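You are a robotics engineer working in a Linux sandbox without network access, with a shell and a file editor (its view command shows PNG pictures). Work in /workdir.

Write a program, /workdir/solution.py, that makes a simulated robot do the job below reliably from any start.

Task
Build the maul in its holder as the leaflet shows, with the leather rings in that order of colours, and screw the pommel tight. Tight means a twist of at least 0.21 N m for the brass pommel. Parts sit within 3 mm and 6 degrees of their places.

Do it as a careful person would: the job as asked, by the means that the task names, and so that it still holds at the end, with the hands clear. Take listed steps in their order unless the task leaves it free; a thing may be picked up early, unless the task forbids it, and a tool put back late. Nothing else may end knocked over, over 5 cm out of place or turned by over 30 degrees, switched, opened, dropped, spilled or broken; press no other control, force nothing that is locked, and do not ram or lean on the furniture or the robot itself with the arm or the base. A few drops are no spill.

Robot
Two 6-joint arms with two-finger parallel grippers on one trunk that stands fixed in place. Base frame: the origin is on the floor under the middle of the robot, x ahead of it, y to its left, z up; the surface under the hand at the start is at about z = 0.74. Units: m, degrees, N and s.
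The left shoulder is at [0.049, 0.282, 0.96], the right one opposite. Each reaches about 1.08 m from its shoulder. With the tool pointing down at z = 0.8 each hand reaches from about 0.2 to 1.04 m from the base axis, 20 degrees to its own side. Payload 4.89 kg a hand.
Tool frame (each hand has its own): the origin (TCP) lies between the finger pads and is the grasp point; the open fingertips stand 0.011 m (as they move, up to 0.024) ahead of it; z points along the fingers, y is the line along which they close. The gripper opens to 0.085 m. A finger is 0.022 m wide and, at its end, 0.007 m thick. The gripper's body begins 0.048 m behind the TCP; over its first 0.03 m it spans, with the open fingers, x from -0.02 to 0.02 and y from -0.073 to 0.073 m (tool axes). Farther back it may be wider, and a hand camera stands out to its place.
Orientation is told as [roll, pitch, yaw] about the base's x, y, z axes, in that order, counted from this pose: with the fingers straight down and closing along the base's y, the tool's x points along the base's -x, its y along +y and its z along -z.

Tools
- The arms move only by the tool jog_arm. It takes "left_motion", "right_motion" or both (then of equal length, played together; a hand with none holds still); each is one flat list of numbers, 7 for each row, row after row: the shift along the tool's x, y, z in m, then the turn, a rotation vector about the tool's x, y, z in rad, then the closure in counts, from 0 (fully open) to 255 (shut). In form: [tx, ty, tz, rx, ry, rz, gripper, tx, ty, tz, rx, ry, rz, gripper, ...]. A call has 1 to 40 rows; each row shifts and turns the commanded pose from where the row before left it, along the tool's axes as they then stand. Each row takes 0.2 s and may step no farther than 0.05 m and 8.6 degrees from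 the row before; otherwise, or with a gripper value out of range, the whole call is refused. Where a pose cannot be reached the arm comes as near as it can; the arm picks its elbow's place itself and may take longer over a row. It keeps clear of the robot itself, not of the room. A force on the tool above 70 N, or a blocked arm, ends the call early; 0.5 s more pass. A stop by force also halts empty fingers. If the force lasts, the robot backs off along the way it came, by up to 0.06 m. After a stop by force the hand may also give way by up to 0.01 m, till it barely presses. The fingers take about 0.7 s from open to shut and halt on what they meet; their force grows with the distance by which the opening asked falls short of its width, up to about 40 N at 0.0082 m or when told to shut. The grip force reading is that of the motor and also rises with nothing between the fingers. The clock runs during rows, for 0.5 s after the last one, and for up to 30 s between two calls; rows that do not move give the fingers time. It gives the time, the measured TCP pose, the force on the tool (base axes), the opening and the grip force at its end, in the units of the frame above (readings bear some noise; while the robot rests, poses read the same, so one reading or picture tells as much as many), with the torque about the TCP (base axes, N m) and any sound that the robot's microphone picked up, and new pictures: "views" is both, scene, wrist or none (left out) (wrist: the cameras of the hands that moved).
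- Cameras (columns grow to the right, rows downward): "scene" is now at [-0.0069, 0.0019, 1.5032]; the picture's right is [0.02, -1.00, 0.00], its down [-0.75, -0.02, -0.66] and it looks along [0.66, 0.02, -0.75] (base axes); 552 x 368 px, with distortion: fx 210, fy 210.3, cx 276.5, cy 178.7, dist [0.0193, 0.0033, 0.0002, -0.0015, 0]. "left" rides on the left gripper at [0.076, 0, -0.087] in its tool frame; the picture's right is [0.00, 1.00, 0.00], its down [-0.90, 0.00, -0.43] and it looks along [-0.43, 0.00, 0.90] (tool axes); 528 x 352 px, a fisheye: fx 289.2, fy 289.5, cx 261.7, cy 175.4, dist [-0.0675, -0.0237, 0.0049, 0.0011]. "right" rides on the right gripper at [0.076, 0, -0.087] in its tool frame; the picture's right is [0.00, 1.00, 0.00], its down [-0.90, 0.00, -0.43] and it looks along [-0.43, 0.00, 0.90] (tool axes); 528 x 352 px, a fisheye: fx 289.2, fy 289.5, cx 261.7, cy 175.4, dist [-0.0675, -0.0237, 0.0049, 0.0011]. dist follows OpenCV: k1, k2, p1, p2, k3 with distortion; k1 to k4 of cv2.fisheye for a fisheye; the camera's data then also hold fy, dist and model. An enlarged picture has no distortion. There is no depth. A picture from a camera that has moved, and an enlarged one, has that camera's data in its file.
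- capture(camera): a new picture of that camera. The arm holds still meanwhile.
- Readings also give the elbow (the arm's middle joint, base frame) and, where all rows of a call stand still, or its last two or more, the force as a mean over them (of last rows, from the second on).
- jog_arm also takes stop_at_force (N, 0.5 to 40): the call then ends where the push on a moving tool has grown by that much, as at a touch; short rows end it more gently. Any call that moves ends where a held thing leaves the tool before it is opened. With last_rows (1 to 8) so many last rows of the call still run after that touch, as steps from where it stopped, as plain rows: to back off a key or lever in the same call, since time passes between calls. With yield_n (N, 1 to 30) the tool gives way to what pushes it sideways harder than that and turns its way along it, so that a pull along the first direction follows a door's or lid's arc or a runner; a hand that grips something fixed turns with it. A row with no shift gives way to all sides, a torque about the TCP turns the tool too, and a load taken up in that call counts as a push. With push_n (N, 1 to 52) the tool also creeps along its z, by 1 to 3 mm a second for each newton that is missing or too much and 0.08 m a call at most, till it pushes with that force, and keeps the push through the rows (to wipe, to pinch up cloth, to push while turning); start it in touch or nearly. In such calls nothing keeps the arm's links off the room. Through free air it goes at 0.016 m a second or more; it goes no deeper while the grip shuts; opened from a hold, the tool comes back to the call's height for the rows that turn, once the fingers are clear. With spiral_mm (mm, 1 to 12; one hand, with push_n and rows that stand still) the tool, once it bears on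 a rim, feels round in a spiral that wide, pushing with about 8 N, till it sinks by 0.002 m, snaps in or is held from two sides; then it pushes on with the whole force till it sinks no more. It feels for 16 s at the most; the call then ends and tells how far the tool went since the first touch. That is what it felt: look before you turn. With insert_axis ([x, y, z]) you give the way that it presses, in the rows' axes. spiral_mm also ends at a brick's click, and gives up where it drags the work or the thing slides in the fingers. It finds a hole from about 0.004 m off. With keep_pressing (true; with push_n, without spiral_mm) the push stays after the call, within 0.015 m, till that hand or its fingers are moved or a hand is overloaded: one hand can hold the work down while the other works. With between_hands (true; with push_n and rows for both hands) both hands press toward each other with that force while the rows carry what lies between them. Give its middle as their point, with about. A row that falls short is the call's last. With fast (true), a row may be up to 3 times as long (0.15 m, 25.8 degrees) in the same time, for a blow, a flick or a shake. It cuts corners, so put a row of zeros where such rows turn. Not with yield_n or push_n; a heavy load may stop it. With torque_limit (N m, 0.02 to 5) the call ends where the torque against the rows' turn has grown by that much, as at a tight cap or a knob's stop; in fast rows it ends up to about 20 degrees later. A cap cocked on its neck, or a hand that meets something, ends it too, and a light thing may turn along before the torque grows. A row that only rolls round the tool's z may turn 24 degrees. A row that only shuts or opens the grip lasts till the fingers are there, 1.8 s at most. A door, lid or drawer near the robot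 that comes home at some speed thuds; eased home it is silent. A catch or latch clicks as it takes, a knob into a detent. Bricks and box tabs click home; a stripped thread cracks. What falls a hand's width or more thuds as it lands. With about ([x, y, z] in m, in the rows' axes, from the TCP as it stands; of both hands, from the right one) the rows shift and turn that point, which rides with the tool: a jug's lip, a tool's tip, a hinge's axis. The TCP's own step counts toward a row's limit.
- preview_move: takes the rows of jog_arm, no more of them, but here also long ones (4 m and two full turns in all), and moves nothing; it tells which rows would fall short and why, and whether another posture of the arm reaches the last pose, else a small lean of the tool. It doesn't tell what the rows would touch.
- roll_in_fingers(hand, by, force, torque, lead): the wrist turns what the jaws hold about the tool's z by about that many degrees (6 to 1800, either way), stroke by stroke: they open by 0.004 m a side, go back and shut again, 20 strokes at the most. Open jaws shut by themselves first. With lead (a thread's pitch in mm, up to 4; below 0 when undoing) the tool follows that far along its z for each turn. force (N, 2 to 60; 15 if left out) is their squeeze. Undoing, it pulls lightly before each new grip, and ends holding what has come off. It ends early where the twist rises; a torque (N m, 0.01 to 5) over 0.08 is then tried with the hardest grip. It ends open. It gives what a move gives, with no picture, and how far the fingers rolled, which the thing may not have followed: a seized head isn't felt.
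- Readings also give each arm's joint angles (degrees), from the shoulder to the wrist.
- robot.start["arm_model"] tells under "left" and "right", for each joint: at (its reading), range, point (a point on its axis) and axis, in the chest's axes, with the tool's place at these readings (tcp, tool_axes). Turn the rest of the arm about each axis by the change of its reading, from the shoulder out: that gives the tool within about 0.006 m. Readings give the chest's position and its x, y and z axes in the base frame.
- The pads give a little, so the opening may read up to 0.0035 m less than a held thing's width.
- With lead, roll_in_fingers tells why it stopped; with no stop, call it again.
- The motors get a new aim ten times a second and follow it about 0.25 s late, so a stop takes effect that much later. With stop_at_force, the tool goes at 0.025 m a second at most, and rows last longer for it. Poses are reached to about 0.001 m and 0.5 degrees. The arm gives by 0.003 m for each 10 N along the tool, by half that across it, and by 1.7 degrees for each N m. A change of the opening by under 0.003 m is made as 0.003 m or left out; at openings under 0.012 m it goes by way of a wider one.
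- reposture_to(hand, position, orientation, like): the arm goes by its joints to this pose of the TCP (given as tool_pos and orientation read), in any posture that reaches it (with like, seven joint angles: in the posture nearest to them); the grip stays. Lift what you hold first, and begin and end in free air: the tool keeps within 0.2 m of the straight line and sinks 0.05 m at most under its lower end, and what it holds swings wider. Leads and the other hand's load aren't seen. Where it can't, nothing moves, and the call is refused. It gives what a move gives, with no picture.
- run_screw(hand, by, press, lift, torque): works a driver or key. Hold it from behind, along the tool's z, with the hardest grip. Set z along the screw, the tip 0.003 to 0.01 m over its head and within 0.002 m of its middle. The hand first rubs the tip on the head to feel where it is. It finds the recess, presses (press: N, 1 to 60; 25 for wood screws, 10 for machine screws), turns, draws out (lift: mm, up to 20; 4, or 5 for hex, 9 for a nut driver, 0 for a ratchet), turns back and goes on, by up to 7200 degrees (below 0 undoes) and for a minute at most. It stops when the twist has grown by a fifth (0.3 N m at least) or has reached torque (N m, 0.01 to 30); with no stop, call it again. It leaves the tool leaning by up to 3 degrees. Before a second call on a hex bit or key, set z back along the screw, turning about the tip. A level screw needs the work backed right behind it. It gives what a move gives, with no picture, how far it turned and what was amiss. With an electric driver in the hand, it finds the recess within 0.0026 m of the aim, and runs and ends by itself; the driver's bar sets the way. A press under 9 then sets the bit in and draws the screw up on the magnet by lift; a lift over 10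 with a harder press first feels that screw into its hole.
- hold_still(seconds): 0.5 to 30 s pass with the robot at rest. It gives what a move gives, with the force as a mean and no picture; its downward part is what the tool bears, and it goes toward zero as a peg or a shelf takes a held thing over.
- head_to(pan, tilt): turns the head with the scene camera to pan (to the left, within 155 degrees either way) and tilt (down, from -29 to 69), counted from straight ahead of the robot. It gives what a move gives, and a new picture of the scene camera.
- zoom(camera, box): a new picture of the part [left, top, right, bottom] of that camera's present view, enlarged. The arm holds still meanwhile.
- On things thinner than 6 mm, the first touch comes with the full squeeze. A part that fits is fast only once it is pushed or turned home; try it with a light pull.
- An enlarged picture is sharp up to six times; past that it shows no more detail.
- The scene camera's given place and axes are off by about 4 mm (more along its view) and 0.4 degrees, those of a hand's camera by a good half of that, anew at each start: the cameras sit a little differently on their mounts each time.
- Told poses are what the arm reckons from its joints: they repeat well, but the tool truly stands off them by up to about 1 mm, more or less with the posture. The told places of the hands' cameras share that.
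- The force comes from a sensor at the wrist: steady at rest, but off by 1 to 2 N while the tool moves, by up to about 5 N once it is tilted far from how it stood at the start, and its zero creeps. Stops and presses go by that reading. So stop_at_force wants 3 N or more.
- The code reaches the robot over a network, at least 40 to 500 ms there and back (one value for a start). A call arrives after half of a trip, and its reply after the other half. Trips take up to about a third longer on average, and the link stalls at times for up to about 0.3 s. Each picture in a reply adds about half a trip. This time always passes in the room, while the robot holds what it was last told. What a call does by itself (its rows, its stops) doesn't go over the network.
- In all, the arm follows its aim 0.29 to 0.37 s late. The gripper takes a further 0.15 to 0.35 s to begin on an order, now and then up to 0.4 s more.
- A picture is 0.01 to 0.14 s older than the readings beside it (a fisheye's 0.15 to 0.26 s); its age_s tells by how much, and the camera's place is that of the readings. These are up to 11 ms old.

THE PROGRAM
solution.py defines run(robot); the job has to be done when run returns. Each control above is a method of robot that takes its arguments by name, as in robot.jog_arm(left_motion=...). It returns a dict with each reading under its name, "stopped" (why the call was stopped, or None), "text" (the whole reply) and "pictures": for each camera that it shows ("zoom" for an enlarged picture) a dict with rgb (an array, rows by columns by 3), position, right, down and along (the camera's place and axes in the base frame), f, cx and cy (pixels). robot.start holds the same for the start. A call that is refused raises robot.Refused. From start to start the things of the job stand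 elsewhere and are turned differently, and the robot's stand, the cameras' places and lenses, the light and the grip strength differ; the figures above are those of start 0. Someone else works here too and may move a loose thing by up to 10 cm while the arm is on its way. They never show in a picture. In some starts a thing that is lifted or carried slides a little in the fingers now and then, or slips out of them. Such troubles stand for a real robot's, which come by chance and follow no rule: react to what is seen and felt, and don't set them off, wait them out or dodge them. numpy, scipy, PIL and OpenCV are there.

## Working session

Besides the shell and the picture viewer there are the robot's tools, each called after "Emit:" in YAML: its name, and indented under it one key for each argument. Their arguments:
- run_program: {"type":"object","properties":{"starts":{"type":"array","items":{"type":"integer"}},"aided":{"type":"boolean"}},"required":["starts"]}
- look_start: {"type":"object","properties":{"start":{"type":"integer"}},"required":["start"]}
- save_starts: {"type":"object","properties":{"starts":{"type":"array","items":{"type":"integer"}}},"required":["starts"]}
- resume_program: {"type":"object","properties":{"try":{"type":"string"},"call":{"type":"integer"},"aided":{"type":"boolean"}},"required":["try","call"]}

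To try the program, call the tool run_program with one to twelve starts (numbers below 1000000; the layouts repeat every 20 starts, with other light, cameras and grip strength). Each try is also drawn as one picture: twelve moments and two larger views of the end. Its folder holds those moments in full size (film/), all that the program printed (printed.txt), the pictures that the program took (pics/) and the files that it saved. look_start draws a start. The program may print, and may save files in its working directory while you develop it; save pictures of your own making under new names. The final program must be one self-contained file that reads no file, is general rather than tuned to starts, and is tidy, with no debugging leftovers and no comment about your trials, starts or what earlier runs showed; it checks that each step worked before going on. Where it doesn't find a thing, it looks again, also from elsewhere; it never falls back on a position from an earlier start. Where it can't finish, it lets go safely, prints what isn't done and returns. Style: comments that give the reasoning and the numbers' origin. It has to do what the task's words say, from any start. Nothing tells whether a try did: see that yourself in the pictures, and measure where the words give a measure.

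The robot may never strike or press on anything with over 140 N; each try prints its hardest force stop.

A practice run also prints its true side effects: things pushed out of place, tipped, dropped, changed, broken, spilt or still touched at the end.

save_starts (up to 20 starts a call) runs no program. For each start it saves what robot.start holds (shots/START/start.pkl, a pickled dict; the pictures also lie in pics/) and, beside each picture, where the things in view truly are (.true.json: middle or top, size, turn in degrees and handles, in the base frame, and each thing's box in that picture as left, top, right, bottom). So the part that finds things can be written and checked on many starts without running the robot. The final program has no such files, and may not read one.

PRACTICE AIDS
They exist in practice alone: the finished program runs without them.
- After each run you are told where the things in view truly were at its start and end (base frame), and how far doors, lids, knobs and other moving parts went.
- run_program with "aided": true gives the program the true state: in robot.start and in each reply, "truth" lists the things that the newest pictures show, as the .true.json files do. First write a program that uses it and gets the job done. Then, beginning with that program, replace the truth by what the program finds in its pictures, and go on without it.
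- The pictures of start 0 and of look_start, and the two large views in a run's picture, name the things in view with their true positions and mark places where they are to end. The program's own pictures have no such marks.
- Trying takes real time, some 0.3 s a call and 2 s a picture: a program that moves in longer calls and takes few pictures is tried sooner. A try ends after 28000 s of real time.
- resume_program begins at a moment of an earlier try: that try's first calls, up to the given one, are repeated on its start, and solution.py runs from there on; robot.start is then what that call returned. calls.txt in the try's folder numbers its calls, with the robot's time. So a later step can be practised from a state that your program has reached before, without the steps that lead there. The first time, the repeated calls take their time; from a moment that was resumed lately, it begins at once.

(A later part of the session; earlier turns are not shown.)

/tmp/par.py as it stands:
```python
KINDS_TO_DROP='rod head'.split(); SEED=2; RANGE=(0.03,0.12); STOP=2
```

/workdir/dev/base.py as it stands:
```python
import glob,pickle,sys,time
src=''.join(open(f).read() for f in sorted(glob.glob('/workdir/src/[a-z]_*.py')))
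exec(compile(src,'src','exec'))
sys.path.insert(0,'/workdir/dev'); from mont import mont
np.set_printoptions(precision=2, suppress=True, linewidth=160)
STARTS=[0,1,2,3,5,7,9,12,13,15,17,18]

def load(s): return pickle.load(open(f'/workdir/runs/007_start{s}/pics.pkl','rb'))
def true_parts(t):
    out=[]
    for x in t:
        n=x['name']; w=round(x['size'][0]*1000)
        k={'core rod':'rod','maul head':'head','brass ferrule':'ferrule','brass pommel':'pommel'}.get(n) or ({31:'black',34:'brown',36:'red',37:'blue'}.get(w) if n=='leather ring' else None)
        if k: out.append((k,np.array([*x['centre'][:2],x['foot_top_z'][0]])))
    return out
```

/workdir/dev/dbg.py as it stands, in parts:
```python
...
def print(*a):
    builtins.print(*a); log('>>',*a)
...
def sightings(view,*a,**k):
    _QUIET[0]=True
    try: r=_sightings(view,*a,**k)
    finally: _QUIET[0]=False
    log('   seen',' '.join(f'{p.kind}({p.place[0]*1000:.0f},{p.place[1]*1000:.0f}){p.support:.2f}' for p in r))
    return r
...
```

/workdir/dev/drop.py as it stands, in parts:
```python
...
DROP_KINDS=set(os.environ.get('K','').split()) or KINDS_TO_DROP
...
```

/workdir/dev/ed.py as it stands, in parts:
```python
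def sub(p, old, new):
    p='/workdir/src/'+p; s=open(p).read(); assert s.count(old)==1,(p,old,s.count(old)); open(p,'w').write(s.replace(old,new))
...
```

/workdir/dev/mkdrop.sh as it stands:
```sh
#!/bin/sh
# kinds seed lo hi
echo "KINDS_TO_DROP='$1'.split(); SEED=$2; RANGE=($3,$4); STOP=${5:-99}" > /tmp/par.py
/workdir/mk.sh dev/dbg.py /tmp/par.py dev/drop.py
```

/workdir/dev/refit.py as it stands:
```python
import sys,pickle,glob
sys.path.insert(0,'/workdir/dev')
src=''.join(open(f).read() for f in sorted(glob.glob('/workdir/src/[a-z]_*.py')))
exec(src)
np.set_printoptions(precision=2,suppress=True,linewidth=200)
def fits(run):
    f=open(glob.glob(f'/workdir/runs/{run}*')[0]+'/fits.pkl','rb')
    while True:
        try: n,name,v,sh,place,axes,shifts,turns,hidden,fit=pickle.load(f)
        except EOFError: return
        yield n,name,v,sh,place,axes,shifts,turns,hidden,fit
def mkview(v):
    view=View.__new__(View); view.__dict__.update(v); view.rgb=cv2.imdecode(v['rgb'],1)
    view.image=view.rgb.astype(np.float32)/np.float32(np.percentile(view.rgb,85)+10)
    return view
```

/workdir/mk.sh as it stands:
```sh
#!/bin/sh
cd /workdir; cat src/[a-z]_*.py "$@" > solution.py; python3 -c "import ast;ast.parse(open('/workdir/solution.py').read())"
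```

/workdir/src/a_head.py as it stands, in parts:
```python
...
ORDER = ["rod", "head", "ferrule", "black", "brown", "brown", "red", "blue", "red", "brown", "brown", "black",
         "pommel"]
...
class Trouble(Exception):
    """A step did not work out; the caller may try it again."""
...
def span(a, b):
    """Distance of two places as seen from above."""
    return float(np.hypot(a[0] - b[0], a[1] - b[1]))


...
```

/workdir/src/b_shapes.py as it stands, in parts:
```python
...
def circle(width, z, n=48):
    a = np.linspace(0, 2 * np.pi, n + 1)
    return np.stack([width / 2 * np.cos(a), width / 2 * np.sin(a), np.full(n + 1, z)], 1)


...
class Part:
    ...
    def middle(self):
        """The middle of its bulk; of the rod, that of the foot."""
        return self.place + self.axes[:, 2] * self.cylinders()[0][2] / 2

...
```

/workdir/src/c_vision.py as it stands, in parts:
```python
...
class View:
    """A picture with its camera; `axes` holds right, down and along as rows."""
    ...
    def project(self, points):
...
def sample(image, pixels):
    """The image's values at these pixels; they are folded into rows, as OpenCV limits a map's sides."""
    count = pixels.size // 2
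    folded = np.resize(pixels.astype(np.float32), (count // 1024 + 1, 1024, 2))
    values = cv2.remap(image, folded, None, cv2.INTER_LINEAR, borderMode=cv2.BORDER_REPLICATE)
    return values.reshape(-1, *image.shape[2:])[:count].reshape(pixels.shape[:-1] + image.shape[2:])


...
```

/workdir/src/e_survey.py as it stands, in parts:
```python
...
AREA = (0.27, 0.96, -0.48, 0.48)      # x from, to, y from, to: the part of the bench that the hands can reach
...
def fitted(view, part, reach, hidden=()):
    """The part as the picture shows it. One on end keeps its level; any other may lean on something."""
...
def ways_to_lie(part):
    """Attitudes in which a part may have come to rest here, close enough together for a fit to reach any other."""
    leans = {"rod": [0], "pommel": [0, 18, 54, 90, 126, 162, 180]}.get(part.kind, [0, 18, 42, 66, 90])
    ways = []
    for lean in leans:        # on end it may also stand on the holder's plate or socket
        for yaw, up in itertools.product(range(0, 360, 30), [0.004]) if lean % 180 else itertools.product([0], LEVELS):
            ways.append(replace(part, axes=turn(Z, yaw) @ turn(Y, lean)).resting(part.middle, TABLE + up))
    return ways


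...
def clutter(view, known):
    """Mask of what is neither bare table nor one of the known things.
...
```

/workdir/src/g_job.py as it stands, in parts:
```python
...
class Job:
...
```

```bash
cd /workdir && awk '/^#73 /{f=1} /^#75 /{f=0} f' runs/031_start10/log.txt | grep fit | sort -k4 -n -r | head -4 | cut -c1-150; awk '/^#73 /{f=1} /^#75 /{f=0} f' runs/031_start10/log.txt | grep fit | head -2 | cut -c1-150; cat dev/mont.py
```

```text
   fit053 head sup 0.36 at [535.01 403.98 762.02] d [ 0.42  3.65 -0.05] rot [-1.85  0.71  3.08]
   fit052 head sup 0.34 at [544.62 398.93 762.53] d [2.44 6.2  0.47] rot [-0.54 -2.73 15.36]
   fit076 head sup 0.33 at [544.46 399.48 776.71] d [-6.61  1.62  5.71] rot [-0.8  -4.96 16.  ]
   fit077 head sup 0.32 at [534.32 405.92 774.85] d [-5.4  -3.29  3.85] rot [3.31 5.72 8.84]
   fit029 head sup 0.27 at [521.77 375.26 740.42] d [-2.45 -7.1   0.42] rot [0. 0. 0.]
   fit030 head sup 0.27 at [521.77 375.26 740.42] d [-2.45 -7.1   0.42] rot [0. 0. 0.]
import sys, cv2, numpy as np, os
def mont(files, out, cols=3, size=528):
    ims=[]
    for f in files:
        im=cv2.imread(f) if isinstance(f,str) else f
        s=size/max(im.shape[:2]); im=cv2.resize(im,None,fx=s,fy=s,interpolation=cv2.INTER_AREA if s<1 else cv2.INTER_CUBIC)
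        ims.append(im)
        if isinstance(f,str): cv2.putText(im,os.path.basename(f)[:-4],(4,16),0,0.5,(0,255,255),1)
    rows=[]
    for k in range(0,len(ims),cols):
        r=ims[k:k+cols]; H=max(i.shape[0] for i in r)
        c=np.zeros((H,size*cols,3),np.uint8)
        for j,i in enumerate(r): c[:i.shape[0],j*size:j*size+i.shape[1]]=i
        rows.append(c)
    cv2.imwrite(out,np.vstack(rows))
if __name__=='__main__':
    run=sys.argv[1]; cols=int(sys.argv[2]); size=int(sys.argv[3])
    import glob
    d=glob.glob(f'/workdir/runs/{run}*')[0]
    fs=[]
    for a in sys.argv[4:]: fs+=sorted(glob.glob(f'{d}/pics/{a}*.png')) or sorted(glob.glob(f'{d}/{a}*.png')) or sorted(glob.glob(f'{d}/{a}*.jpg'))
    mont(fs,'/workdir/pics/v.png',cols,size)
```

```bash
cd /workdir && python3 dev/mont.py 031_start10 3 420 fit029 fit053 fit705
```

```text
(no output)
```

View /workdir/pics/v.png

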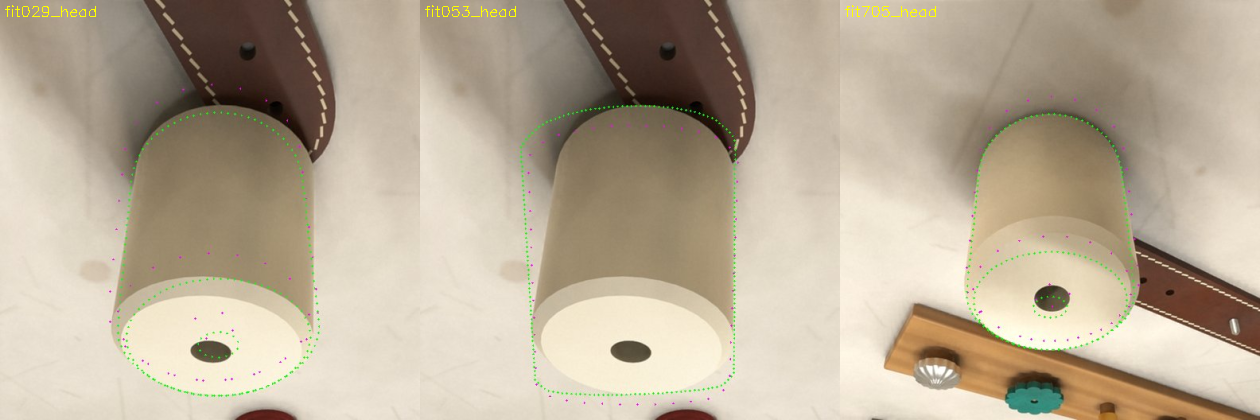

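```bash
cd /workdir && cat > /tmp/e.py <<'EOF'
import sys; sys.path.insert(0,'/workdir/dev')
from ed import *
sub('e_survey.py','''    leans = {"rod": [0], "pommel": [0, 18, 54, 90, 126, 162, 180]}.get(part.kind, [0, 18, 42, 66, 90])
''','''    leans = {"rod": [0], "head": [0, 9, 18, 72, 81, 90], "pommel": [0, 18, 54, 90, 126, 162, 180]}.get(
        part.kind, [0, 18, 42, 66, 90])
''')
EOF
cat dev/ed.py; python3 /tmp/e.py; cat > /tmp/t.py <<'EOF'
exec(open('/workdir/dev/refit.py').read())
import time
for n,name,v,sh,place,axes,shifts,turns,hidden,fit in fits('031_start10'):
    if n in (29,705):
        view=mkview(v); part=Part('head',place,axes); t=time.time()
        r=sorted((fitted(view,w,0.012,hidden) for w in ways_to_lie(part)),key=lambda p:-p.support)
        print(n,time.time()-t,[(round(p.support,2),p.middle.round(4)*1000,p.axes[:,2].round(2)) for p in r[:3]])
EOF
python3 /tmp/t.py
```

```text
def sub(p, old, new):
    p='/workdir/src/'+p; s=open(p).read(); assert s.count(old)==1,(p,old,s.count(old)); open(p,'w').write(s.replace(old,new))
def between(p, a, b, new):
    p='/workdir/src/'+p; s=open(p).read(); assert s.count(a)==1,(p,a,s.count(a)); i=s.index(a); j=s.index(b,i); open(p,'w').write(s[:i]+new+s[j:])
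29 31.41375160217285 [(0.56, array([526.3, 384.1, 778.6]), array([-0.12, -0.09,  0.99])), (0.49, array([527.1, 383.2, 778.4]), array([-0.14, -0.07,  0.99])), (0.43, array([527.4, 383.2, 778.3]), array([0., 0., 1.]))]
705 29.147653102874756 [(0.69, array([527.1, 380.3, 771. ]), array([0., 0., 1.])), (0.61, array([520.2, 376.6, 776.4]), array([-0.12, -0.12,  0.99])), (0.57, array([520.1, 375.5, 777. ]), array([-0.16, -0.08,  0.98]))]
```

```bash
cd /workdir && cat >> dev/drop.py <<'EOF'

_tighten=Job.tighten; _once=[]
def _t2(self,arm):
    if not _once and 'retake' in DROP_KINDS:
        _once.append(1); raise Trouble('test retake')
    return _tighten(self,arm)
Job.tighten=_t2
EOF
dev/mkdrop.sh "pommel retake" 3 0.02 0.12
```

```text
(no output)
```

Emit:
run_program:
  starts: [2,7,11,13,16]
  aided: true

```text
start 2: the program ran to its end; ended at 652 s after 278 calls; force stops 0; side effects: none; picture: runs/032_start2/film.png
truly, at the start (base frame, m): core rod middle [0.719, 0.164, 0.84], turned 60.0 degrees; maul head middle [0.459, 0.054, 0.771], turned -146.0 degrees; brass ferrule middle [0.364, -0.186, 0.746], turned 61.0 degrees; leather ring middle [0.604, 0.19, 0.745], turned 5.0 degrees; leather ring middle [0.429, 0.179, 0.745], turned -170.0 degrees; leather ring middle [0.637, -0.043, 0.745], turned 136.0 degrees; leather ring middle [0.72, 0.043, 0.745], turned -124.0 degrees; leather ring middle [0.449, -0.133, 0.745], turned 155.0 degrees; leather ring middle [0.561, 0.295, 0.745], turned -96.0 degrees; leather ring middle [0.564, -0.078, 0.745], turned 22.0 degrees; leather ring middle [0.55, -0.138, 0.745], turned -119.0 degrees; leather ring middle [0.557, -0.016, 0.745], turned 77.0 degrees; brass pommel middle [0.552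, 0.198, 0.752], turned -86.0 degrees; pony jaw middle [0.508, -0.339, 0.831], turned -90.0 degrees; pony jaw middle [0.43, -0.339, 0.831], turned -90.0 degrees; silver concho middle [0.655, 0.382, 0.762], turned 90.0 degrees
truly, at the end (base frame, m): core rod middle [0.6, 0.08, 0.852], turned 28.0 degrees; maul head middle [0.6, 0.08, 0.796], turned -152.0 degrees; brass ferrule middle [0.6, 0.08, 0.833], turned 113.0 degrees; leather ring middle [0.6, 0.08, 0.932], turned -6.0 degrees; leather ring middle [0.6, 0.08, 0.855], turned 178.0 degrees; leather ring middle [0.6, 0.08, 0.921], turned 81.0 degrees; leather ring middle [0.6, 0.08, 0.899], turned -129.0 degrees; leather ring middle [0.6, 0.08, 0.888], turned 136.0 degrees; leather ring middle [0.6, 0.08, 0.877], turned -112.0 degrees; leather ring middle [0.6, 0.08, 0.866], turned 10.0 degrees; leather ring middle [0.6, 0.08, 0.91], turned -142.0 degrees; leather ring middle [0.6, 0.08, 0.844], turned -38.0 degrees; brass pommel middle [0.6, 0.08, 0.95], turned -119.0 degrees; pony jaw middle [0.508, -0.339, 0.831], turned -90.0 degrees; pony jaw middle [0.43, -0.339, 0.831], turned -90.0 degrees; spacer block middle [0.352, -0.345, 0.793], turned -90.0 degrees
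Step 13, pommel: test drop.
Step 13, pommel: test retake.
The pommel took a twist of 0.38 N m.
The maul is built and its pommel is tight.

start 7: the program ran to its end; ended at 573 s after 237 calls; force stops 0; side effects: none; picture: runs/032_start7/film.png
truly, at the start (base frame, m): core rod middle [0.685, -0.199, 0.84], turned 62.0 degrees; maul head middle [0.678, 0.096, 0.771], turned -78.0 degrees; brass ferrule middle [0.753, -0.098, 0.746], turned 3.0 degrees; leather ring middle [0.489, -0.312, 0.745], turned 61.0 degrees; leather ring middle [0.765, 0.055, 0.745], turned 89.0 degrees; leather ring middle [0.424, -0.135, 0.745], turned -69.0 degrees; leather ring middle [0.571, 0.029, 0.745], turned 178.0 degrees; leather ring middle [0.563, -0.366, 0.745], turned -159.0 degrees; leather ring middle [0.579, -0.174, 0.745], turned -97.0 degrees; leather ring middle [0.531, -0.106, 0.745], turned 69.0 degrees; leather ring middle [0.741, -0.265, 0.745], turned 144.0 degrees; leather ring middle [0.59, 0.103, 0.745], turned -149.0 degrees; brass pommel middle [0.502, -0.181, 0.752], turned 113.0 degrees; pony jaw middle [0.558, -0.489, 0.831], turned -90.0 degrees; pony jaw middle [0.48, -0.489, 0.831], turned -90.0 degrees; silver concho middle [0.705, 0.232, 0.762], turned 90.0 degrees
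truly, at the end (base frame, m): core rod middle [0.65, -0.07, 0.852], turned 88.0 degrees; maul head middle [0.65, -0.07, 0.796], turned -81.0 degrees; brass ferrule middle [0.65, -0.07, 0.833], turned 45.0 degrees; leather ring middle [0.65, -0.07, 0.844], turned 101.0 degrees; leather ring middle [0.65, -0.07, 0.91], turned 81.0 degrees; leather ring middle [0.65, -0.07, 0.855], turned -72.0 degrees; leather ring middle [0.65, -0.07, 0.877], turned 172.0 degrees; leather ring middle [0.65, -0.07, 0.888], turned -161.0 degrees; leather ring middle [0.65, -0.07, 0.899], turned -105.0 degrees; leather ring middle [0.65, -0.07, 0.866], turned 72.0 degrees; leather ring middle [0.65, -0.07, 0.921], turned -151.0 degrees; leather ring middle [0.65, -0.07, 0.932], turned -160.0 degrees; brass pommel middle [0.65, -0.07, 0.95], turned 99.0 degrees; pony jaw middle [0.558, -0.489, 0.831], turned -90.0 degrees; pony jaw middle [0.48, -0.489, 0.831], turned -90.0 degrees; dog collar middle [0.6, 0.433, 0.746], turned -90.0 degrees
Step 13, pommel: test drop.
Step 13, pommel: test retake.
The pommel took a twist of 0.40 N m.
The maul is built and its pommel is tight.
The hands could not be taken clear: the left arm fell short: out of reach.

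start 11: the program ran to its end; ended at 1681 s after 407 calls; force stops 0; side effects: maul pommel on the floor; picture: runs/032_start11/film.png
truly, at the start (base frame, m): core rod middle [0.662, 0.213, 0.84], turned -94.0 degrees; maul head middle [0.705, -0.073, 0.771], turned 116.0 degrees; brass ferrule middle [0.607, -0.133, 0.746], turned 119.0 degrees; leather ring middle [0.463, -0.219, 0.745], turned -94.0 degrees; leather ring middle [0.54, -0.104, 0.745], turned -129.0 degrees; leather ring middle [0.509, 0.035, 0.745], turned -178.0 degrees; leather ring middle [0.726, 0.25, 0.745], turned -112.0 degrees; leather ring middle [0.577, -0.042, 0.745], turned 177.0 degrees; leather ring middle [0.427, 0.202, 0.745], turned 21.0 degrees; leather ring middle [0.774, 0.121, 0.745], turned 157.0 degrees; leather ring middle [0.421, -0.164, 0.745], turned 73.0 degrees; leather ring middle [0.578, 0.299, 0.745], turned -178.0 degrees; brass pommel middle [0.787, 0.012, 0.752], turned 3.0 degrees; pony jaw middle [0.558, -0.339, 0.831], turned -90.0 degrees; pony jaw middle [0.48, -0.339, 0.831], turned -90.0 degrees; silver concho middle [0.705, 0.382, 0.762], turned 90.0 degrees
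truly, at the end (base frame, m): core rod middle [0.65, 0.08, 0.852], turned -90.0 degrees; maul head middle [0.65, 0.08, 0.796], turned 97.0 degrees; brass ferrule middle [0.65, 0.08, 0.833], turned 119.0 degrees; leather ring middle [0.649, 0.08, 0.932], turned -104.0 degrees; leather ring middle [0.649, 0.08, 0.91], turned -95.0 degrees; leather ring middle [0.65, 0.08, 0.866], turned -179.0 degrees; leather ring middle [0.65, 0.08, 0.877], turned -113.0 degrees; leather ring middle [0.65, 0.08, 0.888], turned 176.0 degrees; leather ring middle [0.65, 0.08, 0.899], turned 20.0 degrees; leather ring middle [0.65, 0.08, 0.855], turned 157.0 degrees; leather ring middle [0.649, 0.08, 0.921], turned 71.0 degrees; leather ring middle [0.649, 0.08, 0.844], turned -163.0 degrees; brass pommel middle [1.03, 0.035, 0.016], turned -30.0 degrees; pony jaw middle [0.48, -0.339, 0.831], turned -90.0 degrees; pony jaw middle [0.558, -0.339, 0.831], turned -90.0 degrees; spacer block middle [0.402, -0.345, 0.793], turned -90.0 degrees
Step 2, head: the left arm fell short: stopped in row 5 (left hand): the held thing left the tool; the commanded pose is now the measured one.
Step 10, brown ring: the left arm fell short: stopped in row 11 (left hand): the held thing left the tool; the commanded pose is now the measured one.
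Step 13, pommel: test drop.
Step 13, pommel: no pommel was found within reach.
Step 13, pommel: no pommel was found within reach.
Step 13, pommel: no pommel was found within reach.
Step 13, pommel: no pommel was found within reach.
Step 13, pommel: no pommel was found within reach.
Step 13, pommel: no pommel was found within reach.
Step 13, pommel: no pommel was found within reach.
Not finished: the pommel could not be fitted. Still to do: pommel.

start 13: the program ran to its end; ended at 743 s after 285 calls; force stops 0; side effects: none; picture: runs/032_start13/film.png
truly, at the start (base frame, m): core rod middle [0.454, -0.12, 0.84], turned -109.0 degrees; maul head middle [0.707, 0.236, 0.771], turned -30.0 degrees; brass ferrule middle [0.852, -0.123, 0.746], turned 79.0 degrees; leather ring middle [0.471, -0.21, 0.745], turned 156.0 degrees; leather ring middle [0.528, -0.083, 0.745], turned 60.0 degrees; leather ring middle [0.74, -0.01, 0.745], turned 46.0 degrees; leather ring middle [0.424, 0.154, 0.745], turned -87.0 degrees; leather ring middle [0.738, 0.152, 0.745], turned 17.0 degrees; leather ring middle [0.481, 0.059, 0.745], turned 160.0 degrees; leather ring middle [0.737, -0.175, 0.745], turned 130.0 degrees; leather ring middle [0.525, 0.158, 0.745], turned -125.0 degrees; leather ring middle [0.605, 0.243, 0.745], turned 68.0 degrees; brass pommel middle [0.679, -0.096, 0.752], turned -53.0 degrees; pony jaw middle [0.558, -0.339, 0.831], turned -90.0 degrees; pony jaw middle [0.48, -0.339, 0.831], turned -90.0 degrees; spacer block middle [0.402, -0.345, 0.793], turned -90.0 degrees
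truly, at the end (base frame, m): core rod middle [0.65, 0.08, 0.852], turned -92.0 degrees; maul head middle [0.65, 0.08, 0.796], turned -33.0 degrees; brass ferrule middle [0.65, 0.08, 0.833], turned -14.0 degrees; leather ring middle [0.649, 0.08, 0.932], turned 136.0 degrees; leather ring middle [0.65, 0.08, 0.866], turned 49.0 degrees; leather ring middle [0.65, 0.08, 0.91], turned 44.0 degrees; leather ring middle [0.65, 0.08, 0.877], turned -100.0 degrees; leather ring middle [0.649, 0.08, 0.888], turned 79.0 degrees; leather ring middle [0.65, 0.08, 0.899], turned 145.0 degrees; leather ring middle [0.65, 0.08, 0.921], turned 111.0 degrees; leather ring middle [0.65, 0.08, 0.855], turned -134.0 degrees; leather ring middle [0.65, 0.08, 0.844], turned 60.0 degrees; brass pommel middle [0.65, 0.08, 0.95], turned 166.0 degrees; pony jaw middle [0.48, -0.339, 0.831], turned -90.0 degrees; pony jaw middle [0.558, -0.339, 0.831], turned -90.0 degrees; spacer block middle [0.402, -0.345, 0.793], turned -90.0 degrees
Step 3, ferrule: the left arm fell short: stopped in row 3 (left hand): the held thing left the tool; the commanded pose is now the measured one.
Step 8, blue ring: the blue ring is no longer where it was seen.
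Step 13, pommel: no pommel was found within reach.
Step 13, pommel: test drop.
Step 13, pommel: test retake.
The pommel took a twist of 0.47 N m.
The maul is built and its pommel is tight.

start 16: the program ran to its end; ended at 656 s after 245 calls; force stops 0; side effects: none; picture: runs/032_start16/film.png
truly, at the start (base frame, m): core rod middle [0.612, -0.14, 0.84], turned 40.0 degrees; maul head middle [0.581, 0.154, 0.771], turned -135.0 degrees; brass ferrule middle [0.672, 0.185, 0.746], turned 161.0 degrees; leather ring middle [0.697, -0.075, 0.745], turned -130.0 degrees; leather ring middle [0.434, -0.082, 0.745], turned 92.0 degrees; leather ring middle [0.491, 0.096, 0.745], turned 38.0 degrees; leather ring middle [0.622, 0.249, 0.745], turned 87.0 degrees; leather ring middle [0.645, -0.253, 0.745], turned 12.0 degrees; leather ring middle [0.418, 0.008, 0.745], turned -6.0 degrees; leather ring middle [0.517, -0.015, 0.745], turned -77.0 degrees; leather ring middle [0.729, 0.007, 0.745], turned -157.0 degrees; leather ring middle [0.784, 0.252, 0.745], turned 105.0 degrees; brass pommel middle [0.756, -0.152, 0.752], turned -21.0 degrees; pony jaw middle [0.558, -0.389, 0.831], turned -90.0 degrees; pony jaw middle [0.48, -0.389, 0.831], turned -90.0 degrees; silver concho middle [0.705, 0.332, 0.762], turned 90.0 degrees
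truly, at the end (base frame, m): core rod middle [0.65, 0.03, 0.852], turned 28.0 degrees; maul head middle [0.65, 0.03, 0.796], turned -137.0 degrees; brass ferrule middle [0.65, 0.03, 0.833], turned 158.0 degrees; leather ring middle [0.65, 0.03, 0.932], turned -179.0 degrees; leather ring middle [0.65, 0.03, 0.866], turned 89.0 degrees; leather ring middle [0.65, 0.03, 0.855], turned 34.0 degrees; leather ring middle [0.65, 0.03, 0.877], turned 84.0 degrees; leather ring middle [0.65, 0.03, 0.888], turned 9.0 degrees; leather ring middle [0.65, 0.03, 0.899], turned -9.0 degrees; leather ring middle [0.65, 0.03, 0.91], turned -81.0 degrees; leather ring middle [0.65, 0.03, 0.921], turned -131.0 degrees; leather ring middle [0.65, 0.03, 0.844], turned 72.0 degrees; brass pommel middle [0.65, 0.03, 0.95], turned -58.0 degrees; pony jaw middle [0.48, -0.389, 0.831], turned -90.0 degrees; pony jaw middle [0.558, -0.389, 0.831], turned -90.0 degrees; spacer block middle [0.402, -0.395, 0.793], turned -90.0 degrees
Step 13, pommel: test drop.
Step 13, pommel: test retake.
The pommel took a twist of 0.45 N m.
The maul is built and its pommel is tight.
```

```bash
cd /workdir; tail -12 runs/032_start7/log.txt | cut -c1-200; echo; grep -n -B12 -A16 "no pommel was found" runs/032_start13/log.txt | grep -v "fit[0-9]" | cut -c1-260
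```

```text
#230 561.5 jog_ l [650.2 -70.4 965.2] [0.1, -0.3, 35.3] F [-0.7, 0.5, 0.0] T [-0.06, -0.05, 0.35] w 0.0304 39.6   
#231 562.7 jog_ l [650.1 -70.6 965.2] [0.1, -0.3, 31.3] F [-0.4, 0.1, 0.2] T [0.04, 0.02, 0.37] w 0.0304 39.7   
#232 563.9 jog_ l [650.1 -70.5 965.2] [0.0, -0.3, 27.5] F [-0.1, -0.3, 0.1] T [0.1, 0.03, 0.39] w 0.0308 40.0   
#233 565.1 jog_ l [650.  -70.5 965.2] [0.0, -0.3, 23.5] F [-0.4, 0.0, -0.4] T [0.02, 0.0, 0.4] w 0.0308 39.9   
#234 566.4 jog_ l [650.5 -70.5 965.2] [0.0, -0.4, 19.5] F [-0.2, 0.6, 0.0] T [-0.03, -0.08, 0.42] w 0.0312 39.3   
>> The pommel took a twist of 0.40 N m.
#235 568.6 jog_ l [ 650.5  -70.5 1006.9] [0.0, -0.4, 18.9] F [-0.2, 0.1, -0.1] T [-0.01, -0.03, 0.0] w 0.0464 0.1   
-- is_on_rod right
   fit104 pommel sup 0.92 at [648.57 -71.38 938.06] d [-2.07 -0.45  0.56] rot [0. 0. 0.]
>> The maul is built and its pommel is tight.
#237 572.6 jog_ l [ 525.4  440.9 1120.4] [-0.3, 0.0, -0.5] F [-0.1, -0.4, 0.0] T [0.06, -0.03, 0.0] w 0.0464 0.1   
>> The hands could not be taken clear: the left arm fell short: out of reach.

308-#193 501.1 jog_ l [ 466.8 -204.4  767.7] [-0.1, -36.0, -44.9] F [0.44, -1.47, 1.07] T [0.24, 0.07, 0.05] w 0.0303 44.6   
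309-#194 502.4 jog_ l [ 467.4 -204.3  807.4] [-0.1, -36.0, -44.9] F [0.5, -1.4, 0.4] T [0.2, 0.07, 0.02] w 0.0303 44.4   
310--- thread left
311-#195 507.7 jog_ l [ 644.1   83.8 1015.4] [-0.1, -36.0, -44.9] F [0.58, -1.22, 0.94] T [0.2, 0.08, 0.02] w 0.0303 44.4   
312-#196 511.6 jog_ r [564.9  -5.3 980.2] [-0.2, -36.0, 44.9] F [-0.3, -1.6, -1.0] T [0.26, -0.13, 0.16] w 0.0748 0.0   
317-#199 517.2 jog_ l [644.9  84.4 954.2] [-0.1, -36.1, -44.9] F [1.4, -1.0, 2.5] T [0.22, 0.13, 0.01] w 0.0303 44.9 {'stop_at_force': 5.0} stopped in row 16 (left hand): FORCE 
318-#200 520.0 jog_ l [562.8 164.2 981. ] [-0.1, -36.1, -44.9] F [0.6, -1.7, 1.1] T [0.3, 0.12, 0.03] w 0.0452 0.1   
319--- take pommel
320:>> Step 13, pommel: no pommel was found within reach.
321--- survey
322-#201 522.8 jog_ l [ 518.6  439.1 1120.8] [0.2, -0.3, 0.2] F [-0.1, -0.5, -0.4] T [0.06, -0.05, -0.01] w 0.0452 0.0   
323-#202 526.2 jog_ r [ 519.5 -439.8 1119.4] [-0.1, -0.2, -0.2] F [-0.4, -0.3, -0.7] T [0.06, -0.05, 0.03] w 0.0748 0.2   
324-   seen pommel(896,-2)1.00 pommel(678,-97)1.00 pommel(678,-96)1.00 pommel(754,-455)0.67
325-   seen pommel(896,-2)1.00 pommel(709,412)0.77 pommel(710,371)0.67
326-   TRUTH brass pommel [0.679, -0.096, 0.752] [0.032, 0.032, 0.024] tilt 0 yaw -53.0 z [0.74, 0.764]
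327-   LOOSE [678.08 -96.5 ] 1.00
328--- take pommel
329-#206 533.6 jog_ l [680.  -94.5 851.2] [0.2, 0.1, -14.9] F [-0.5, -0.6, -0.2] T [0.07, -0.07, -0.01] w 0.0452 0.1   
331-#208 538.6 jog_ l [678.6 -96.3 768.1] [0.2, 0.1, -14.9] F [-0.1, -0.2, -0.1] T [0.05, -0.02, 0.03] w 0.0452 0.1 {'stop_at_force': 6.0}  
333-#210 541.5 jog_ l [678.7 -96.3 768.2] [0.1, 0.1, -14.9] F [-0.12, -0.42, -0.06] T [0.05, -0.04, 0.03] w 0.0313 44.3   
334-#211 543.0 jog_ l [678.9 -96.5 808.4] [0.2, 0.1, -14.9] F [-0.6, -0.5, -2.1] T [0.06, -0.1, -0.01] w 0.0313 44.1   
335-#212 547.9 jog_ l [ 608.8  126.4 1015.5] [0.1, 0.2, -45.0] F [-0.6, 0.09, -1.76] T [0.05, -0.08, 0.0] w 0.0313 44.0   
336-DROP pommel off [-38.45  46.69]
```

```bash
cd /workdir && for s in 2 7 11 13 16; do echo "== $s"; awk '/^DROP/{f=1} f' runs/032_start$s/log.txt | grep -E "^(--|>>|DROP|   TRUTH)" | cut -c1-110 | head -14 | tr '\n' ';'; echo; done
```

```text
== 2
DROP pommel off [37.58 54.22];>> Step 13, pommel: test drop.;-- survey;   TRUTH brass pommel [0.64, 0.132, 0.764] [0.032, 0.032, 0.024] tilt 0 yaw -103.0 z [0.752, 0.776];-- take pommel;-- thread left;-- run_down left;>> Step 13, pommel: test retake.;-- is_on_rod right;-- retake_pommel left;-- run_down left;-- tighten left;>> The pommel took a twist of 0.38 N m.;-- is_on_rod right;
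== 7
DROP pommel off [-116.16  -25.67];>> Step 13, pommel: test drop.;-- survey;   TRUTH brass pommel [0.534, -0.097, 0.752] [0.032, 0.032, 0.024] tilt 0 yaw 132.0 z [0.74, 0.764];-- take pommel;-- thread right;-- run_down right;>> Step 13, pommel: test retake.;-- is_on_rod right;-- retake_pommel left;-- run_down left;-- tighten left;>> The pommel took a twist of 0.40 N m.;-- is_on_rod right;
== 11
DROP pommel off [-30.85  -8.04];>> Step 13, pommel: test drop.;-- survey;   TRUTH brass pommel [1.03, 0.035, 0.016] [0.032, 0.032, 0.024] tilt 90 yaw -30.0 z [-0.006, 0.038];-- take pommel;>> Step 13, pommel: no pommel was found within reach.;-- survey;   TRUTH brass pommel [1.03, 0.035, 0.016] [0.032, 0.032, 0.024] tilt 90 yaw -30.0 z [-0.006, 0.038];-- take pommel;>> Step 13, pommel: no pommel was found within reach.;-- survey;   TRUTH brass pommel [1.03, 0.035, 0.016] [0.032, 0.032, 0.024] tilt 90 yaw -30.0 z [-0.006, 0.038];-- take pommel;>> Step 13, pommel: no pommel was found within reach.;
== 13
DROP pommel off [-38.45  46.69];>> Step 13, pommel: test drop.;-- survey;   TRUTH brass pommel [0.616, 0.129, 0.764] [0.032, 0.032, 0.024] tilt 0 yaw -95.0 z [0.752, 0.776];-- take pommel;-- thread right;-- run_down right;>> Step 13, pommel: test retake.;-- is_on_rod left;-- retake_pommel right;-- run_down right;-- tighten right;>> The pommel took a twist of 0.47 N m.;-- is_on_rod left;
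== 16
DROP pommel off [-99.67  54.99];>> Step 13, pommel: test drop.;-- survey;   TRUTH brass pommel [0.547, 0.082, 0.752] [0.032, 0.032, 0.024] tilt 0 yaw -28.0 z [0.74, 0.764];-- take pommel;-- thread left;-- run_down left;>> Step 13, pommel: test retake.;-- is_on_rod right;-- retake_pommel left;-- run_down left;-- tighten left;>> The pommel took a twist of 0.45 N m.;-- is_on_rod right;
```

```bash
cd /workdir && grep -m4 -E "^   seen" runs/032_start13/log.txt | cut -c1-700; ls runs/032_start13/pics | head -14; cat dev/s5.py | head -30
```

```text
   seen 
   seen holder(650,85)1.00 holder(869,2)0.66
   seen rod(453,-121)0.98 black(470,-211)0.80 pommel(890,-3)1.00 pommel(678,-97)1.00 pommel(678,-97)1.00 pommel(846,-123)0.72 pommel(846,-123)0.73 pommel(754,-455)0.69 ferrule(850,-123)0.97 ferrule(454,-121)0.88 ferrule(894,-3)0.79 ferrule(894,-3)0.81 brown(736,-175)0.93 brown(527,-84)0.81 brown(738,-10)0.91
   seen black(603,243)0.87 black(691,82)0.67 black(888,-3)0.67 pommel(890,-3)1.00 pommel(709,413)0.79 head(704,234)0.91 ferrule(894,-3)0.80 ferrule(894,-3)0.80 brown(738,-10)0.91 brown(524,157)0.88 blue(736,151)0.95 red(480,58)0.89 red(422,153)0.87
000_left.json
000_left.png
000_right.json
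000_right.png
000_scene.json
000_scene.png
004_zoom.json
004_zoom.png
006_zoom.json
006_zoom.png
010_zoom.json
010_zoom.png
012_zoom.json
012_zoom.png
exec(open('/workdir/dev/base.py').read())
for s in STARTS:
    d=load(s); seen=[]
    for i,area in enumerate([(0.55,0.93,-0.02,0.45),(0.55,0.93,-0.45,0.02),(0.28,0.58,-0.02,0.45),(0.28,0.58,-0.45,0.02)]):
        seen+=sightings(View(d[f't{i}']),list(COLOUR),area)
    v=View(d['wide']); cr=clutter(v,seen)
    tp=true_parts(d['truth']) if 'truth' in d else []
    good=[];bad=[]
    for p in seen:
        r=p.support-0.3*sample(cr,v.project(p.place))
        (good if p.kind=='holder' or any(k==p.kind and span(q,p.place)<0.02 for k,q in tp) else bad).append(f'{p.kind[:3]}{r:.2f}')
    print(s,' '.join(good),'| FALSE',' '.join(bad),flush=True)
```

```bash
cd /workdir && cat > /tmp/t.py <<'EOF'
exec(open('/workdir/dev/refit.py').read())
import json
def load(f):
    d=json.load(open(f+'.json')); d=d.get('camera',d); d['rgb']=cv2.imread(f+'.png')[...,::-1].copy(); return View(d)
fs=sorted(glob.glob('/workdir/runs/032_start13/pics/*_zoom.png'))
for f in fs[:12]:
    v=load(f[:-4]); print(f[-13:],v.position,v.focal,v.size)
EOF
python3 /tmp/t.py
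```

```text
/004_zoom.png [0.44 0.44 1.21] [766.2 766.2] [528 528]
/006_zoom.png [0.44 0.44 1.21] [534.1 534.1] [528 528]
/010_zoom.png [ 0.44 -0.44  1.21] [775. 775.] [528 528]
/012_zoom.png [ 0.44 -0.44  1.21] [541.6 541.6] [528 528]
/014_zoom.png [-0.01 -0.    1.5 ] [592.5 592.5] [552 372]
/015_zoom.png [-0.01 -0.    1.5 ] [596.2 596.2] [552 372]
/018_zoom.png [0.59 0.14 1.13] [1399.6 1399.6] [528 528]
/020_zoom.png [-0.01 -0.    1.5 ] [340.6 340.6] [552 372]
/021_zoom.png [-0.01 -0.    1.5 ] [592.5 592.5] [552 372]
/022_zoom.png [-0.01 -0.    1.5 ] [596.2 596.2] [552 372]
/026_zoom.png [ 0.4  -0.18  1.08] [1599.8 1599.8] [528 528]
/029_zoom.png [ 0.4  -0.17  0.99] [1656.6 1656.6] [528 528]
```

```bash
cd /workdir && cat >> /tmp/t.py <<'EOF'
wide=load(fs[7][:-4]); seen=[]
for f,ys in ((fs[8],(-0.48,0.02)),(fs[9],(-0.02,0.48))): seen+=sightings(load(f[:-4]),set(ORDER),(*AREA[:2],*ys))
holder=Part('holder',np.array([0.65,0.08,0.752]),np.eye(3))
seen=[p for p in seen if span(p.place,holder.place)>0.036]
cr=clutter(wide,seen+[holder]); im=wide.rgb[...,::-1].copy(); im[cr>0]=im[cr>0]*0.6+np.array([0,0,100])
im=cv2.resize(im,None,fx=2,fy=2)
for p in seen:
    u=wide.project(p.place); cv2.circle(im,tuple((u*2).astype(int)),3,(0,255,0),-1)
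    if p.place[0]>0.8: print(p.kind,p.place,p.support,sample(cr,u))
cv2.imwrite('/workdir/pics/v.png',im)
EOF
python3 /tmp/t.py | tail -9
```

```text
pommel [0.89 0.   0.74] 1.0 1
pommel [ 0.85 -0.12  0.74] 0.725 0
pommel [ 0.85 -0.12  0.74] 0.73 0
ferrule [ 0.85 -0.12  0.74] 0.975 0
ferrule [0.9  0.   0.74] 0.785 1
ferrule [0.9  0.   0.74] 0.8 1
pommel [0.89 0.   0.74] 1.0 1
ferrule [0.9  0.   0.74] 0.795 1
ferrule [0.9  0.   0.74] 0.79 1
```

View /workdir/pics/v.png

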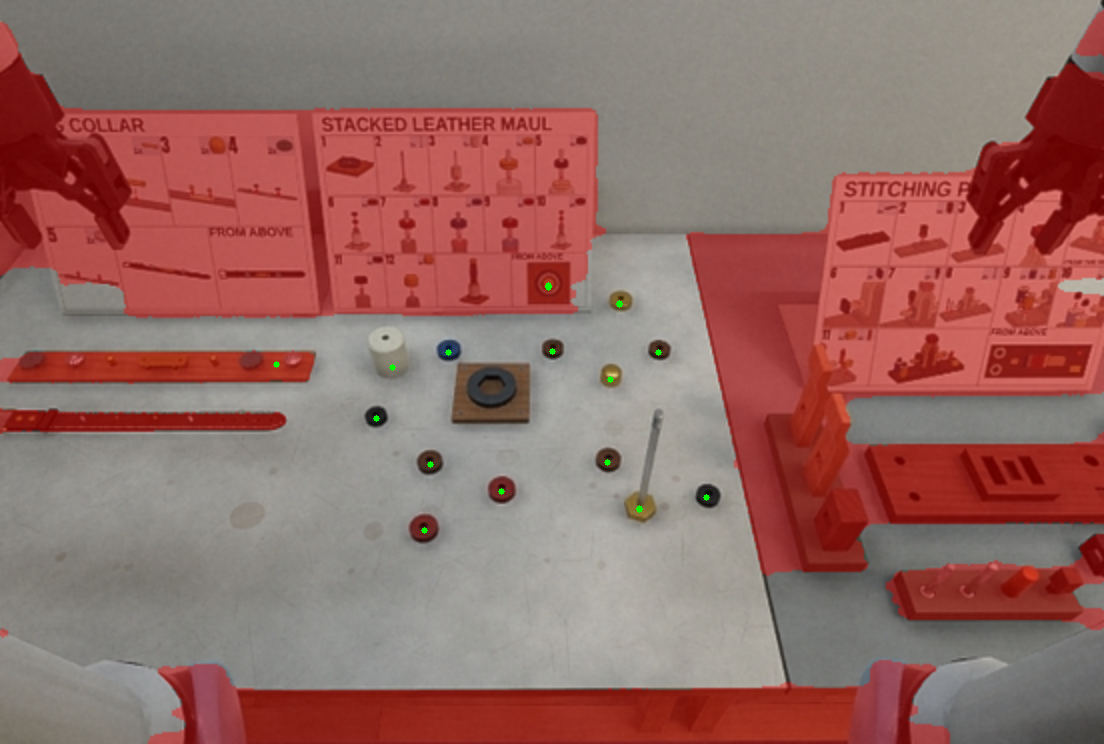

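```bash
cd /workdir && grep -m1 "fit001\|holder sup" runs/032_start13/log.txt; grep "holder sup" runs/032_start13/log.txt | head -2; grep -m2 "LOOSE" runs/032_start13/log.txt | cut -c1-200; grep -n "^   seen" runs/032_start13/log.txt | cut -c1-330
```

```text
   fit001 pads sup 0.99 at [ 519.58  440.47 1117.89] d [-0.52  0.07 -2.21] rot [-0.12 -0.    0.16]
   fit013 holder sup 0.95 at [648.87  79.59 751.5 ] d [-1.53 -5.04 -0.5 ] rot [ 0.   0.  -0.9]
   LOOSE [ 452.93 -121.45] 0.98
   LOOSE [ 849.29 -123.33] 0.96
21:   seen 
22:   seen holder(650,85)1.00 holder(869,2)0.66
27:   seen rod(453,-121)0.98 black(470,-211)0.80 pommel(890,-3)1.00 pommel(678,-97)1.00 pommel(678,-97)1.00 pommel(846,-123)0.72 pommel(846,-123)0.73 pommel(754,-455)0.69 ferrule(850,-123)0.97 ferrule(454,-121)0.88 ferrule(894,-3)0.79 ferrule(894,-3)0.81 brown(736,-175)0.93 brown(527,-84)0.81 brown(738,-10)0.91
28:   seen black(603,243)0.87 black(691,82)0.67 black(888,-3)0.67 pommel(890,-3)1.00 pommel(709,413)0.79 head(704,234)0.91 ferrule(894,-3)0.80 ferrule(894,-3)0.80 brown(738,-10)0.91 brown(524,157)0.88 blue(736,151)0.95 red(480,58)0.89 red(422,153)0.87
84:   seen black(470,-211)0.80 black(905,-2)0.66 pommel(896,-2)1.00 pommel(678,-97)1.00 pommel(678,-97)1.00 pommel(845,-123)0.74 pommel(845,-123)0.73 pommel(754,-455)0.68 ferrule(849,-123)0.96 ferrule(900,-2)0.77 ferrule(900,-2)0.79 brown(527,-84)0.81 brown(736,-175)0.91 brown(738,-10)0.91
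85:   seen black(603,243)0.87 black(894,-2)0.66 black(873,119)0.66 pommel(896,-2)1.00 pommel(709,413)0.77 ferrule(900,-2)0.81 ferrule(900,-2)0.81 brown(738,-10)0.91 brown(523,157)0.85 brown(687,40)0.75 blue(736,151)0.95 red(480,58)0.89 red(422,153)0.88
229:   seen black(470,-211)0.80 black(905,-2)0.66 black(893,-2)0.68 pommel(896,-2)1.00 pommel(678,-97)1.00 pommel(678,-97)1.00 pommel(754,-455)0.69 pommel(588,-412)0.66 brown(736,-175)0.91 brown(738,-10)0.91
230:   seen black(905,-2)0.66 black(894,-2)0.66 pommel(896,-2)1.00 pommel(709,413)0.77 brown(738,-10)0.91 brown(688,40)0.70 red(480,58)0.90
233:   seen black(873,-15)0.68 pommel(878,-20)0.72 brown(740,-10)0.93 blue(756,72)0.92
324:   seen pommel(896,-2)1.00 pommel(678,-97)1.00 pommel(678,-96)1.00 pommel(754,-455)0.67
325:   seen pommel(896,-2)1.00 pommel(709,412)0.77 pommel(710,371)0.67
342:   seen pommel(896,-2)1.00 pommel(754,-455)0.69
343:   seen pommel(896,-2)1.00 pommel(626,130)0.82 pommel(709,413)0.74
```

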